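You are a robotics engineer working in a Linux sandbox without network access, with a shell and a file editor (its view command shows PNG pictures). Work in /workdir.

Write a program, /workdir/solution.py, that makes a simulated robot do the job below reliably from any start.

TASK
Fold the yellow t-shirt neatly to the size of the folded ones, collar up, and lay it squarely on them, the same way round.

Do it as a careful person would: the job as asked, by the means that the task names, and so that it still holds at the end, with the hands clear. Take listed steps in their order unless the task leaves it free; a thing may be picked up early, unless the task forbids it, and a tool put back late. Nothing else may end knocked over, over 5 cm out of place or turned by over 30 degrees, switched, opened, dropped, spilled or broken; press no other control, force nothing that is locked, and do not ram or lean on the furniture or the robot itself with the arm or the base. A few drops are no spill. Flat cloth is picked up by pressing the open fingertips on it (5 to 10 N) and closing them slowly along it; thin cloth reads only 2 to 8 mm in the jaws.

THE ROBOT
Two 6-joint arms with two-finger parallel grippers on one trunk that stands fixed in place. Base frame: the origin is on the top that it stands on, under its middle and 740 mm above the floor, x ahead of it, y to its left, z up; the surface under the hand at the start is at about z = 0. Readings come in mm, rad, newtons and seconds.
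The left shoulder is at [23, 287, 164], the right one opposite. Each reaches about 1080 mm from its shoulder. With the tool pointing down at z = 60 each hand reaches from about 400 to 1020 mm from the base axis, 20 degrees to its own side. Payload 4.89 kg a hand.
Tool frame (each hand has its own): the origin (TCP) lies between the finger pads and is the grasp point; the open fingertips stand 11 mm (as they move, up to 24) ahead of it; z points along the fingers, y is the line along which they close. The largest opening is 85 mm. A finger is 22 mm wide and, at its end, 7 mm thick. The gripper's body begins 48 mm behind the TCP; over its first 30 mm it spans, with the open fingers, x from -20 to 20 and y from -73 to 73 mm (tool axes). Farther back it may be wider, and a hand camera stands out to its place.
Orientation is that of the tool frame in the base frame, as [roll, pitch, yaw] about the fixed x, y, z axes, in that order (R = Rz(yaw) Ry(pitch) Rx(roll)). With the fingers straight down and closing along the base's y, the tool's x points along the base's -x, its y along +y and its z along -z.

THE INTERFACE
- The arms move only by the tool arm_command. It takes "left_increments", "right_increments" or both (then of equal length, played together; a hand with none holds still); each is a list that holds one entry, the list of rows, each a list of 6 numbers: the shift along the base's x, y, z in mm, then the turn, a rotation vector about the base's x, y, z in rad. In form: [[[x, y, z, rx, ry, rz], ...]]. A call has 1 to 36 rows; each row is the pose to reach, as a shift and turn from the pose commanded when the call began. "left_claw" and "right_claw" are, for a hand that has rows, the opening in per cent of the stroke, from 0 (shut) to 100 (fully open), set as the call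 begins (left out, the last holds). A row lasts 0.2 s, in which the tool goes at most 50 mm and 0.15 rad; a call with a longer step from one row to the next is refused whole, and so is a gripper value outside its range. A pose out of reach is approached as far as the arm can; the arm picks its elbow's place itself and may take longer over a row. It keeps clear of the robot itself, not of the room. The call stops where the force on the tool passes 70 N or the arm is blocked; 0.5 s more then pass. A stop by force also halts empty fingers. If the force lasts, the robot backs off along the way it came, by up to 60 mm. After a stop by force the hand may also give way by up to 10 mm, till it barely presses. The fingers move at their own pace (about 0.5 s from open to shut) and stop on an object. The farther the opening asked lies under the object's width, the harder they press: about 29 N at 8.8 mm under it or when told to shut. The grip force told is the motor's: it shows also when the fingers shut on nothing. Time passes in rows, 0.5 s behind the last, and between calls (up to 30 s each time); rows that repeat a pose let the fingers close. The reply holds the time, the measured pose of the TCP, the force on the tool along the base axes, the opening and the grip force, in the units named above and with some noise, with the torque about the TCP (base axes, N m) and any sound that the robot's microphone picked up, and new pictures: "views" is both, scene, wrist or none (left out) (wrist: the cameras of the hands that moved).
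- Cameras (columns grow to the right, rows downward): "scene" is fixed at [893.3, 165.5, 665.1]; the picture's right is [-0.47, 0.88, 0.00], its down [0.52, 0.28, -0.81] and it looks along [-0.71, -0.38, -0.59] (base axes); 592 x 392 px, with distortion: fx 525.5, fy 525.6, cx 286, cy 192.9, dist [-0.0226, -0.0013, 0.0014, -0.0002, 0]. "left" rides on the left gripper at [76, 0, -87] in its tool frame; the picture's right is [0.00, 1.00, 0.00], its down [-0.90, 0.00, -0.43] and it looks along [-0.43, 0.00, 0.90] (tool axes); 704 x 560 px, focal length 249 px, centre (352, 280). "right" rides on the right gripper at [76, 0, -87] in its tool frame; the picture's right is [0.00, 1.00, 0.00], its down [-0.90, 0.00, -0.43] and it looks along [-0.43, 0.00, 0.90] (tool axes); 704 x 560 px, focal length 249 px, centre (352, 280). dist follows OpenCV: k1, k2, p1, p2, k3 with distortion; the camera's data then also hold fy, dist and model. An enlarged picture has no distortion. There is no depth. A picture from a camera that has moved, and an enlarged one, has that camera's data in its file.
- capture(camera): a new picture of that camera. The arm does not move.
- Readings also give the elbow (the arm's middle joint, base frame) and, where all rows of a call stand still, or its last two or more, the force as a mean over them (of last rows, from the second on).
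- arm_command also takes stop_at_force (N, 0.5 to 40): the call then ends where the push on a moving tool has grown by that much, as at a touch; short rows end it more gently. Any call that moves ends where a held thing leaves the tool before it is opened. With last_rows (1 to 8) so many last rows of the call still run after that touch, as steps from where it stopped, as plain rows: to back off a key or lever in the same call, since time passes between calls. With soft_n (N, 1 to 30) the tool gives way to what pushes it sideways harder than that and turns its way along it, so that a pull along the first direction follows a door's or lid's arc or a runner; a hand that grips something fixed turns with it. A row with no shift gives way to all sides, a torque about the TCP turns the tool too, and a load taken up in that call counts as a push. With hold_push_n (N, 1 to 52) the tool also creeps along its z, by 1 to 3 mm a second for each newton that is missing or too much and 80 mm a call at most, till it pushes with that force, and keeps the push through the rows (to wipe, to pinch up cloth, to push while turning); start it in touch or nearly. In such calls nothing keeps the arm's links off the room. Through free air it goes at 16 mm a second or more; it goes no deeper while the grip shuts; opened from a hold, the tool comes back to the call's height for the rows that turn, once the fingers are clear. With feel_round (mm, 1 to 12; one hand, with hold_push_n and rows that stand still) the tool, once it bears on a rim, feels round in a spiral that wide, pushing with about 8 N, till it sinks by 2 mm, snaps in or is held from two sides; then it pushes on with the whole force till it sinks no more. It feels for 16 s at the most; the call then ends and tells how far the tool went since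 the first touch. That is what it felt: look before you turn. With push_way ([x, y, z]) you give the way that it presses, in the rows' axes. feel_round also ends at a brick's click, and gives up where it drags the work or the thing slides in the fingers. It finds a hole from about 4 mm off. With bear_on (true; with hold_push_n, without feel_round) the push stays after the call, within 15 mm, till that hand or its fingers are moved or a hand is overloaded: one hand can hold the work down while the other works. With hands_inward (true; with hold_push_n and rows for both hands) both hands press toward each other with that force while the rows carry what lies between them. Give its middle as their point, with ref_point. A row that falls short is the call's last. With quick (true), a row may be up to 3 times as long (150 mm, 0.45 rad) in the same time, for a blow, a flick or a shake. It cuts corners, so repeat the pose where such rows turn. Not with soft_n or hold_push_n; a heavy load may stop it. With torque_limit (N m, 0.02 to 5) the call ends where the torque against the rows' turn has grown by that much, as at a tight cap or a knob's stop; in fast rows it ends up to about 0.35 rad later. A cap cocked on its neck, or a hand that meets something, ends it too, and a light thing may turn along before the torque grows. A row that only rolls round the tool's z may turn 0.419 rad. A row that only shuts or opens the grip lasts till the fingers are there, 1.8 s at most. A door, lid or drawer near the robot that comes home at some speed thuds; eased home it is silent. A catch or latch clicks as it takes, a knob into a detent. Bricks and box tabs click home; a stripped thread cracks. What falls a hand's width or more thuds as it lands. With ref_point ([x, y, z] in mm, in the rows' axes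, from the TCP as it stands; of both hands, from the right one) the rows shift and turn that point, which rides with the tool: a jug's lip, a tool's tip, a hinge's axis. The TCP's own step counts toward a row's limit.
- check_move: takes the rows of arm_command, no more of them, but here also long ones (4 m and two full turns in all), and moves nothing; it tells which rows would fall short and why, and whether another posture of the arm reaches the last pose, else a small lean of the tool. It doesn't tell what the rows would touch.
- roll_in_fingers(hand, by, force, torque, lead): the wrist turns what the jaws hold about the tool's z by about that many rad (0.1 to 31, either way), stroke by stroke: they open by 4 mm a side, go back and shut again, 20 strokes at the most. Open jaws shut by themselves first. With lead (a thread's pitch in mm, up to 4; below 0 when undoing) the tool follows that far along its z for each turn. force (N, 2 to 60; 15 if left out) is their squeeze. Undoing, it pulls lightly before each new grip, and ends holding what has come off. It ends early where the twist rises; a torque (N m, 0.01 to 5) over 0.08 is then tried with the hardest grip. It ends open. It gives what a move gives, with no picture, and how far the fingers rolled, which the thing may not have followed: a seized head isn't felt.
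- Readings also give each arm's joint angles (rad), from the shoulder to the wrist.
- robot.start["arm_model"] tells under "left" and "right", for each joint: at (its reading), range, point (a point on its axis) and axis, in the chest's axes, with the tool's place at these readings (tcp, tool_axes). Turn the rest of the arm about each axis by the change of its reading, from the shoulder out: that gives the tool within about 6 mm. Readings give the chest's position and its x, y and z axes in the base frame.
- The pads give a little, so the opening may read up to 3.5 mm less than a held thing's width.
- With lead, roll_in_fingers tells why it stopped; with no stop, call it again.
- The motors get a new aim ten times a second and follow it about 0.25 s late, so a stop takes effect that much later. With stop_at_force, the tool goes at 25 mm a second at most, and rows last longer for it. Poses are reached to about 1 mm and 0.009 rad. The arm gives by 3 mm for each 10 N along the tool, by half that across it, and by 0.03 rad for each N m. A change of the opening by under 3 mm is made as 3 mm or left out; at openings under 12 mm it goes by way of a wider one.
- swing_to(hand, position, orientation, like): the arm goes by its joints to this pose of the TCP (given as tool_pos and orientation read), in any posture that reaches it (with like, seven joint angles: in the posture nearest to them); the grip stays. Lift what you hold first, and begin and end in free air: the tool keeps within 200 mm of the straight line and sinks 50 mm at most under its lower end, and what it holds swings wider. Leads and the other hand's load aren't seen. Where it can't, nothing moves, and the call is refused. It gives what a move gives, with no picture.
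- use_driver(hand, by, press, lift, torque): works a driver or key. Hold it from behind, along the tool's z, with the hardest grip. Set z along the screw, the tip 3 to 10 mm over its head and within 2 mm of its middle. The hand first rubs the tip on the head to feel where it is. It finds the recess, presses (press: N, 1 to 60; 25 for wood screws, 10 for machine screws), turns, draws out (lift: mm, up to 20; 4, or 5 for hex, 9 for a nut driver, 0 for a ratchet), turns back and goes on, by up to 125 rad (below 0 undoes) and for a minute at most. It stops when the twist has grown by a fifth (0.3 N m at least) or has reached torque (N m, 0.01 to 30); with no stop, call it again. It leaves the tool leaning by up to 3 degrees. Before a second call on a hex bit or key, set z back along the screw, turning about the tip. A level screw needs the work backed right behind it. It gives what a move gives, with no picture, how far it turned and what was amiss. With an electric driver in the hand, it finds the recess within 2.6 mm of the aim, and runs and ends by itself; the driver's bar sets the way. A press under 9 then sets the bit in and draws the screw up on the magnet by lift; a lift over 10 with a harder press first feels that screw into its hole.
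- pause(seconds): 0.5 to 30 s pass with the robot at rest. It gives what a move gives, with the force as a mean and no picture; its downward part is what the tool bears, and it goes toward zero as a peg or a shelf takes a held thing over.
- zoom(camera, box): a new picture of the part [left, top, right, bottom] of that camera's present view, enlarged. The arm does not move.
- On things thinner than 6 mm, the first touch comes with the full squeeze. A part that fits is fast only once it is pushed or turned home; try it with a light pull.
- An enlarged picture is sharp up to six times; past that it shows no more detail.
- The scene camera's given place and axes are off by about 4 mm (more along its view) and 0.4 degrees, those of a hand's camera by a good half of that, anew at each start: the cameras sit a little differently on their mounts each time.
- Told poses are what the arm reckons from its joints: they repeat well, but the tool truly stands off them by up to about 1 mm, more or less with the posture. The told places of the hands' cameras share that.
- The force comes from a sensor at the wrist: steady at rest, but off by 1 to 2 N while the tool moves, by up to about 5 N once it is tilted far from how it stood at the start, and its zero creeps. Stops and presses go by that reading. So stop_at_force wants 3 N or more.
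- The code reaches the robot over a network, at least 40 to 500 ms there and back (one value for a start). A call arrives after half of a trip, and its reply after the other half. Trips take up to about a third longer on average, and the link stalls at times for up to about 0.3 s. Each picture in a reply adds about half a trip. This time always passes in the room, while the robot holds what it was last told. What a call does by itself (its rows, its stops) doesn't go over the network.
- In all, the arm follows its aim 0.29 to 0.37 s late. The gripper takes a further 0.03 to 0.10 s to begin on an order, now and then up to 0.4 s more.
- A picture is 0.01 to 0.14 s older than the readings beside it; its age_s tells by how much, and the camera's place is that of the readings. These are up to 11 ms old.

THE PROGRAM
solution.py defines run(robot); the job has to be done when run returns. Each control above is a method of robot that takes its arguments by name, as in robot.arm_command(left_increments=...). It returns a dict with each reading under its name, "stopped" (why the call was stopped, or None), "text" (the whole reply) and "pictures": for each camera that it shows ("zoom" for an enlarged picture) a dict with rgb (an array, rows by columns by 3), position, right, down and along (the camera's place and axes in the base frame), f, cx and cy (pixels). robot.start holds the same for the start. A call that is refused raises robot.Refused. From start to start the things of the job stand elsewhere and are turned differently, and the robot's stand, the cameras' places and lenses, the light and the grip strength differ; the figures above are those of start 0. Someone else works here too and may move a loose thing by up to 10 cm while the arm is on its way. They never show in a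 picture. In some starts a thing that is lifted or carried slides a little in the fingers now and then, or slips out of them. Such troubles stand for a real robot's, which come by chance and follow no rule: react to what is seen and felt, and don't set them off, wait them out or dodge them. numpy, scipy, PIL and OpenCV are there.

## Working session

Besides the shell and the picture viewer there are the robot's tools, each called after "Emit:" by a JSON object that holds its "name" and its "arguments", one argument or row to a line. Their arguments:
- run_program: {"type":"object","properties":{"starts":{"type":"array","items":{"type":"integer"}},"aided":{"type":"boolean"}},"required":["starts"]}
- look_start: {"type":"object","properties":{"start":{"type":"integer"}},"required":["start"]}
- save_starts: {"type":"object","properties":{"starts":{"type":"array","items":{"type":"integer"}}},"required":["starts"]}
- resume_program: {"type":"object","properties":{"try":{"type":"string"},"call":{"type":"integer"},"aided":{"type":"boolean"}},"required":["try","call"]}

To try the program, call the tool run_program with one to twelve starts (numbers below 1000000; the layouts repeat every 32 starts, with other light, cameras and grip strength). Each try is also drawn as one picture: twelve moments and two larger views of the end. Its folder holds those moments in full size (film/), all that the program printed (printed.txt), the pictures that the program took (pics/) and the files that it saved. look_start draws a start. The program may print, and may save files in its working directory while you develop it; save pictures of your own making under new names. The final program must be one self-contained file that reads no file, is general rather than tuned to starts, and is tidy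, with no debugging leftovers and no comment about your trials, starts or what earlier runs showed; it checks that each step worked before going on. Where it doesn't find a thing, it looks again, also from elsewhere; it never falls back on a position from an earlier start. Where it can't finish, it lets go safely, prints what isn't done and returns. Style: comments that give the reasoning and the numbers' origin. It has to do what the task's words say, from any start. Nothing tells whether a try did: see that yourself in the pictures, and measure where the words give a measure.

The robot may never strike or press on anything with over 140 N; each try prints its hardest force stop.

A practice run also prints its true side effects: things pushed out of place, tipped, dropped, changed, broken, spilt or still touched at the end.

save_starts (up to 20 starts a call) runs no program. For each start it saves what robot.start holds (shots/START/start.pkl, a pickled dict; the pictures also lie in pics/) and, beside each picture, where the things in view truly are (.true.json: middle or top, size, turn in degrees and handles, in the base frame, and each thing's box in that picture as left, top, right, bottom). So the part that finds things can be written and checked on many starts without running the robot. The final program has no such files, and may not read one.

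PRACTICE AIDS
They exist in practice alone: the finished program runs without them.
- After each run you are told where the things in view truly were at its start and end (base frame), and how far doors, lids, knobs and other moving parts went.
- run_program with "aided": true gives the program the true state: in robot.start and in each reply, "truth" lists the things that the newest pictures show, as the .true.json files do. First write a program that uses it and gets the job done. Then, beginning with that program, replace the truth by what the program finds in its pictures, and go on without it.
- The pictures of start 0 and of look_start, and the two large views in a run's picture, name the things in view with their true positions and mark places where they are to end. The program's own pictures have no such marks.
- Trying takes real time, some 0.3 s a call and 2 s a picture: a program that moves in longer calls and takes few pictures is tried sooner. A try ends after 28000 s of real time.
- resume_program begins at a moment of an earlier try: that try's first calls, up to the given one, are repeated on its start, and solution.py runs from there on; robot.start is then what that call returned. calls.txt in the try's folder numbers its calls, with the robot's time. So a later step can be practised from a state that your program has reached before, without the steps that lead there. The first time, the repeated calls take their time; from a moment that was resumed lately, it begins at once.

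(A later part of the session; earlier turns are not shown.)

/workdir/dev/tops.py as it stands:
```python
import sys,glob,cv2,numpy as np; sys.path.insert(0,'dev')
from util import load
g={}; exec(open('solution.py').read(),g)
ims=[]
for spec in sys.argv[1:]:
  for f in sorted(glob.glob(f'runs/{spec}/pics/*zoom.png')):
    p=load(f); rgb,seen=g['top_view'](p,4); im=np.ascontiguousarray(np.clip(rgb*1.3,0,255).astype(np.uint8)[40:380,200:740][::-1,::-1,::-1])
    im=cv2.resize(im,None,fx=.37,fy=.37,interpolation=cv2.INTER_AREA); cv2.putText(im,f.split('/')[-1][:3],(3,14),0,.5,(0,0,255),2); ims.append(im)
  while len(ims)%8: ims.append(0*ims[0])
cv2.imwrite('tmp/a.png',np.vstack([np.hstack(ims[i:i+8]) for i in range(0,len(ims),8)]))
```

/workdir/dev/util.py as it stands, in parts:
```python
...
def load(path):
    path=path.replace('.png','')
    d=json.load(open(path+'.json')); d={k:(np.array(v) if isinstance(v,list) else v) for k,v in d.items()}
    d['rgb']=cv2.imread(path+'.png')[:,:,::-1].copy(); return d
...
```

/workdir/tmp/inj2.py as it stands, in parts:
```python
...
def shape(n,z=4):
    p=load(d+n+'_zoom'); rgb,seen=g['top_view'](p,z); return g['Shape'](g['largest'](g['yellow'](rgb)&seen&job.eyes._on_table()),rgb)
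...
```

View /workdir/runs/035_start1045/film.png

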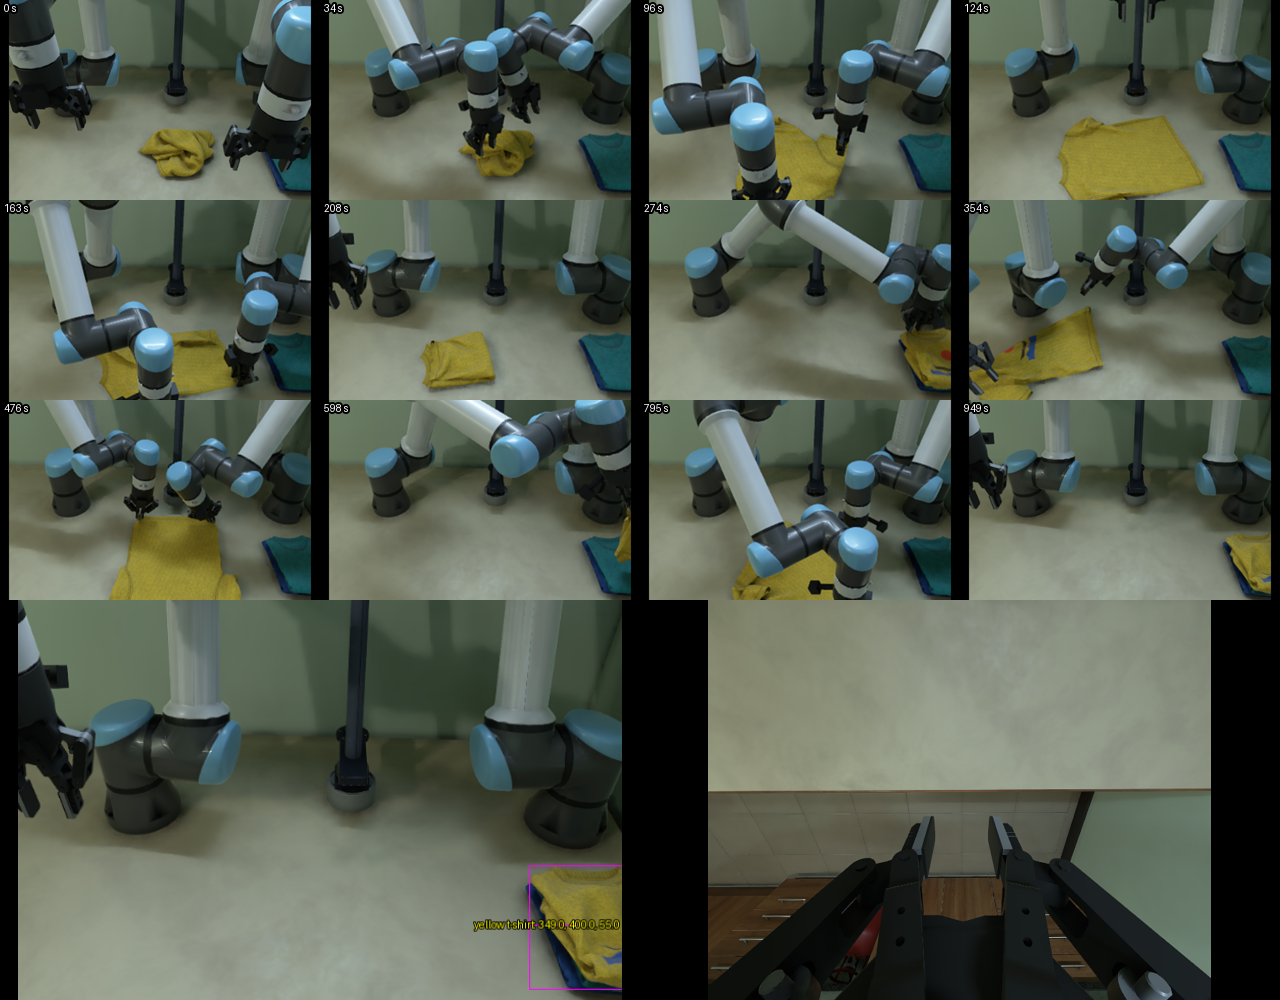

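```bash
cd /workdir && for k in 12 15; do for d in runs/*; do n=${d##*start}; if [ $((n%32)) -eq $k ] 2>/dev/null; then grep -h "room" $d/log.txt $d/printed.txt 2>/dev/null | head -1 | cut -c1-220 | sed "s|^|$d |"; fi; done | tail -3; done; ls shots | tr '\n' ' ' | cut -c1-200; for k in 12 15; do grep -l "teal" shots/$k/*.true.json shots/$k/pics/*.true.json 2>/dev/null; done; ls runs/035_start1036/pics runs/035_start1039/pics | grep zoom.png | tr '\n' ' '
```

```text
runs/020_start12 @ room table=[[-220, -528], [734, 900]] pile=[227, -237] angle=168.9 size=[186, 224] cpu=3
runs/023_start12 @ room table=[[-220, -528], [734, 900]] pile=[226, -238] angle=170.5 size=[184, 225] cpu=2
runs/028_start300 @ room table=[[-220, -530], [726, 900]] pile=[226, -243] angle=170.5 size=[191, 232] cpu=2
runs/015_start15 @ room table=[[-220, -900], [558, 524]] pile=[304, 349] angle=10.7 size=[183, 225] cpu=2
runs/017_start15 @ room table=[[-220, -900], [558, 524]] pile=[304, 349] angle=10.6 size=[184, 224] cpu=2
runs/024_start15 @ room table=[[-220, -900], [558, 524]] pile=[304, 349] angle=11.0 size=[183, 225] cpu=2
0 1 10 102 108 11 12 13 134 14 140 15 16 166 17 172 18 19 2 20 21 22 23 24 25 26 27 28 29 3 30 31 32 36 38 4 41 43 44 46 5 52 6 7 70 76 8 9 
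shots/15/pics/000_left.true.json
shots/15/pics/000_right.true.json
shots/15/pics/000_scene.true.json
006_zoom.png 012_zoom.png 015_zoom.png 017_zoom.png 032_zoom.png 045_zoom.png 057_zoom.png 067_zoom.png 079_zoom.png 082_zoom.png 097_zoom.png 099_zoom.png 006_zoom.png 012_zoom.png 015_zoom.png 017_zoom.png 032_zoom.png 046_zoom.png 058_zoom.png 069_zoom.png 082_zoom.png 084_zoom.png 100_zoom.png 
```

```bash
cd /workdir && timeout 100 python3 dev/fin.py 035 1024,279,293,122 1037,372,292,96 1038,307,479,101 1040,313,523,61 1042,321,408,108 1043,371,338,80 1044,244,601,94 1045,317,385,95
```

```text
1024 size [203. 214.] off [28. 52. 42. 37.] stick 9 skew 34 crease 3.1 the shirt does not lie squarely on the pile
1037 size [185. 236.] off [23. -4. 19.  3.] stick 7 skew 9 crease 2.9 None
1038 size [187. 251.] off [ 2. -2.  0. 20.] stick 4 skew 5 crease 3.6 None
1040 size [187. 229.] off [-10.  -0. -12.  -0.] stick 6 skew -11 crease 2.9 None
1042 size [184. 217.] off [-1. 19. -6.  7.] stick 3 skew 1 crease 3.3 None
1043 size [186. 223.] off [10.  8.  8.  2.] stick 6 skew 7 crease 3.8 None
1044 size [193. 223.] off [-5.  2. -1. -4.] stick 11 skew 7 crease 3.8 None
1045 size [223. 232.] off [ 1. 18. 36. 21.] stick 17 skew 12 crease 5.0 the shirt is not the size of the others
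```

View /workdir/tmp/a.png

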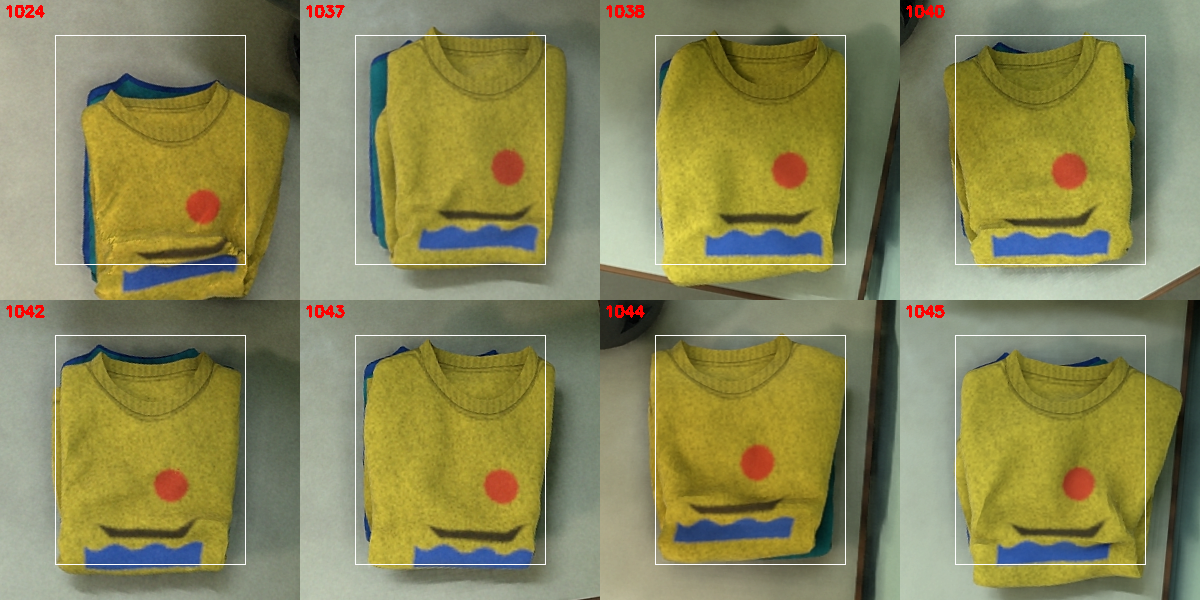

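```bash
cd /workdir && python3 -c "
import json,glob
print([t for t in json.load(open('shots/15/pics/000_scene.true.json')) if 'teal' in str(t)] if isinstance(json.load(open('shots/15/pics/000_scene.true.json')),list) else str(json.load(open('shots/15/pics/000_scene.true.json')))[:900])" | cut -c1-400; timeout 60 python3 dev/fin.py 035 1036,226,-238,260.5 1039,304,349,100.8 && cp tmp/a.png tmp/b.png; timeout 60 python3 dev/tops.py 035_start1041 && cp tmp/a.png tmp/c.png; python3 - <<'E'
import cv2,numpy as np
b=cv2.imread('tmp/b.png')[:,:600]; c=cv2.imread('tmp/c.png'); w=max(b.shape[1],c.shape[1])
pad=lambda i:np.pad(i,((0,0),(0,w-i.shape[1]),(0,0)))
cv2.imwrite('tmp/d.png',np.vstack([pad(b),pad(c)]))
E
```

```text
{'time_s': 0.0, 'things': [{'name': 'yellow t-shirt', 'centre': [370.0, -73.0, 26.0], 'corners': [[481.0, -112.0, 5.0], [435.0, 4.0, 31.0], [273.0, 22.0, 8.0], [333.0, -181.0, 8.0]], 'top_z': 73.0, 'own_corners': [[353.0, -66.0, 1.0], [385.0, -124.0, 1.0], [406.0, -161.0, 5.0], [306.0, 3.0, 1.0]], 'lies_open': 0.24, 'neck': [367.0, -188.0, 1.0], 'box': [242, 265, 372, 349]}, {'name': 'folded teal 
1036 size [169. 234.] off [21. 10.  0. 16.] stick 6 skew 5 crease 2.3 None
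1039 size [202. 244.] off [  0. -10.  13.   6.] stick 12 skew 6 crease 2.2 None
```

View /workdir/tmp/d.png

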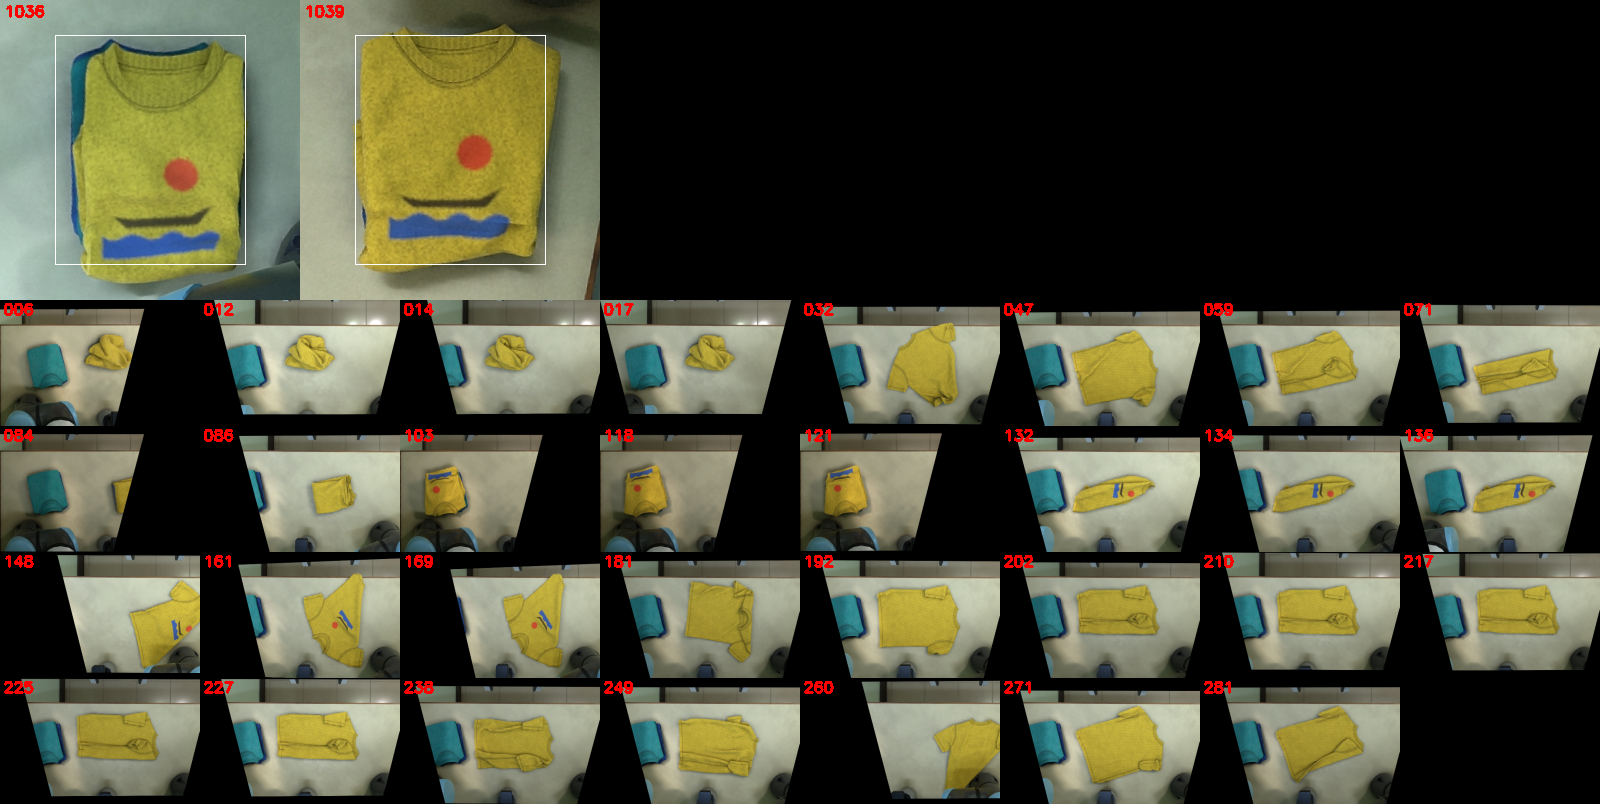

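```bash
cd /workdir && cmp solution.py runs/035_start1045/solution.py && echo "solution.py is the tested file"; grep -nE "open\(|imwrite|note\(|truth" solution.py; python3 -c "import ast;ast.parse(open('solution.py').read());print('parses')"
```

```text
solution.py is the tested file
parses
```

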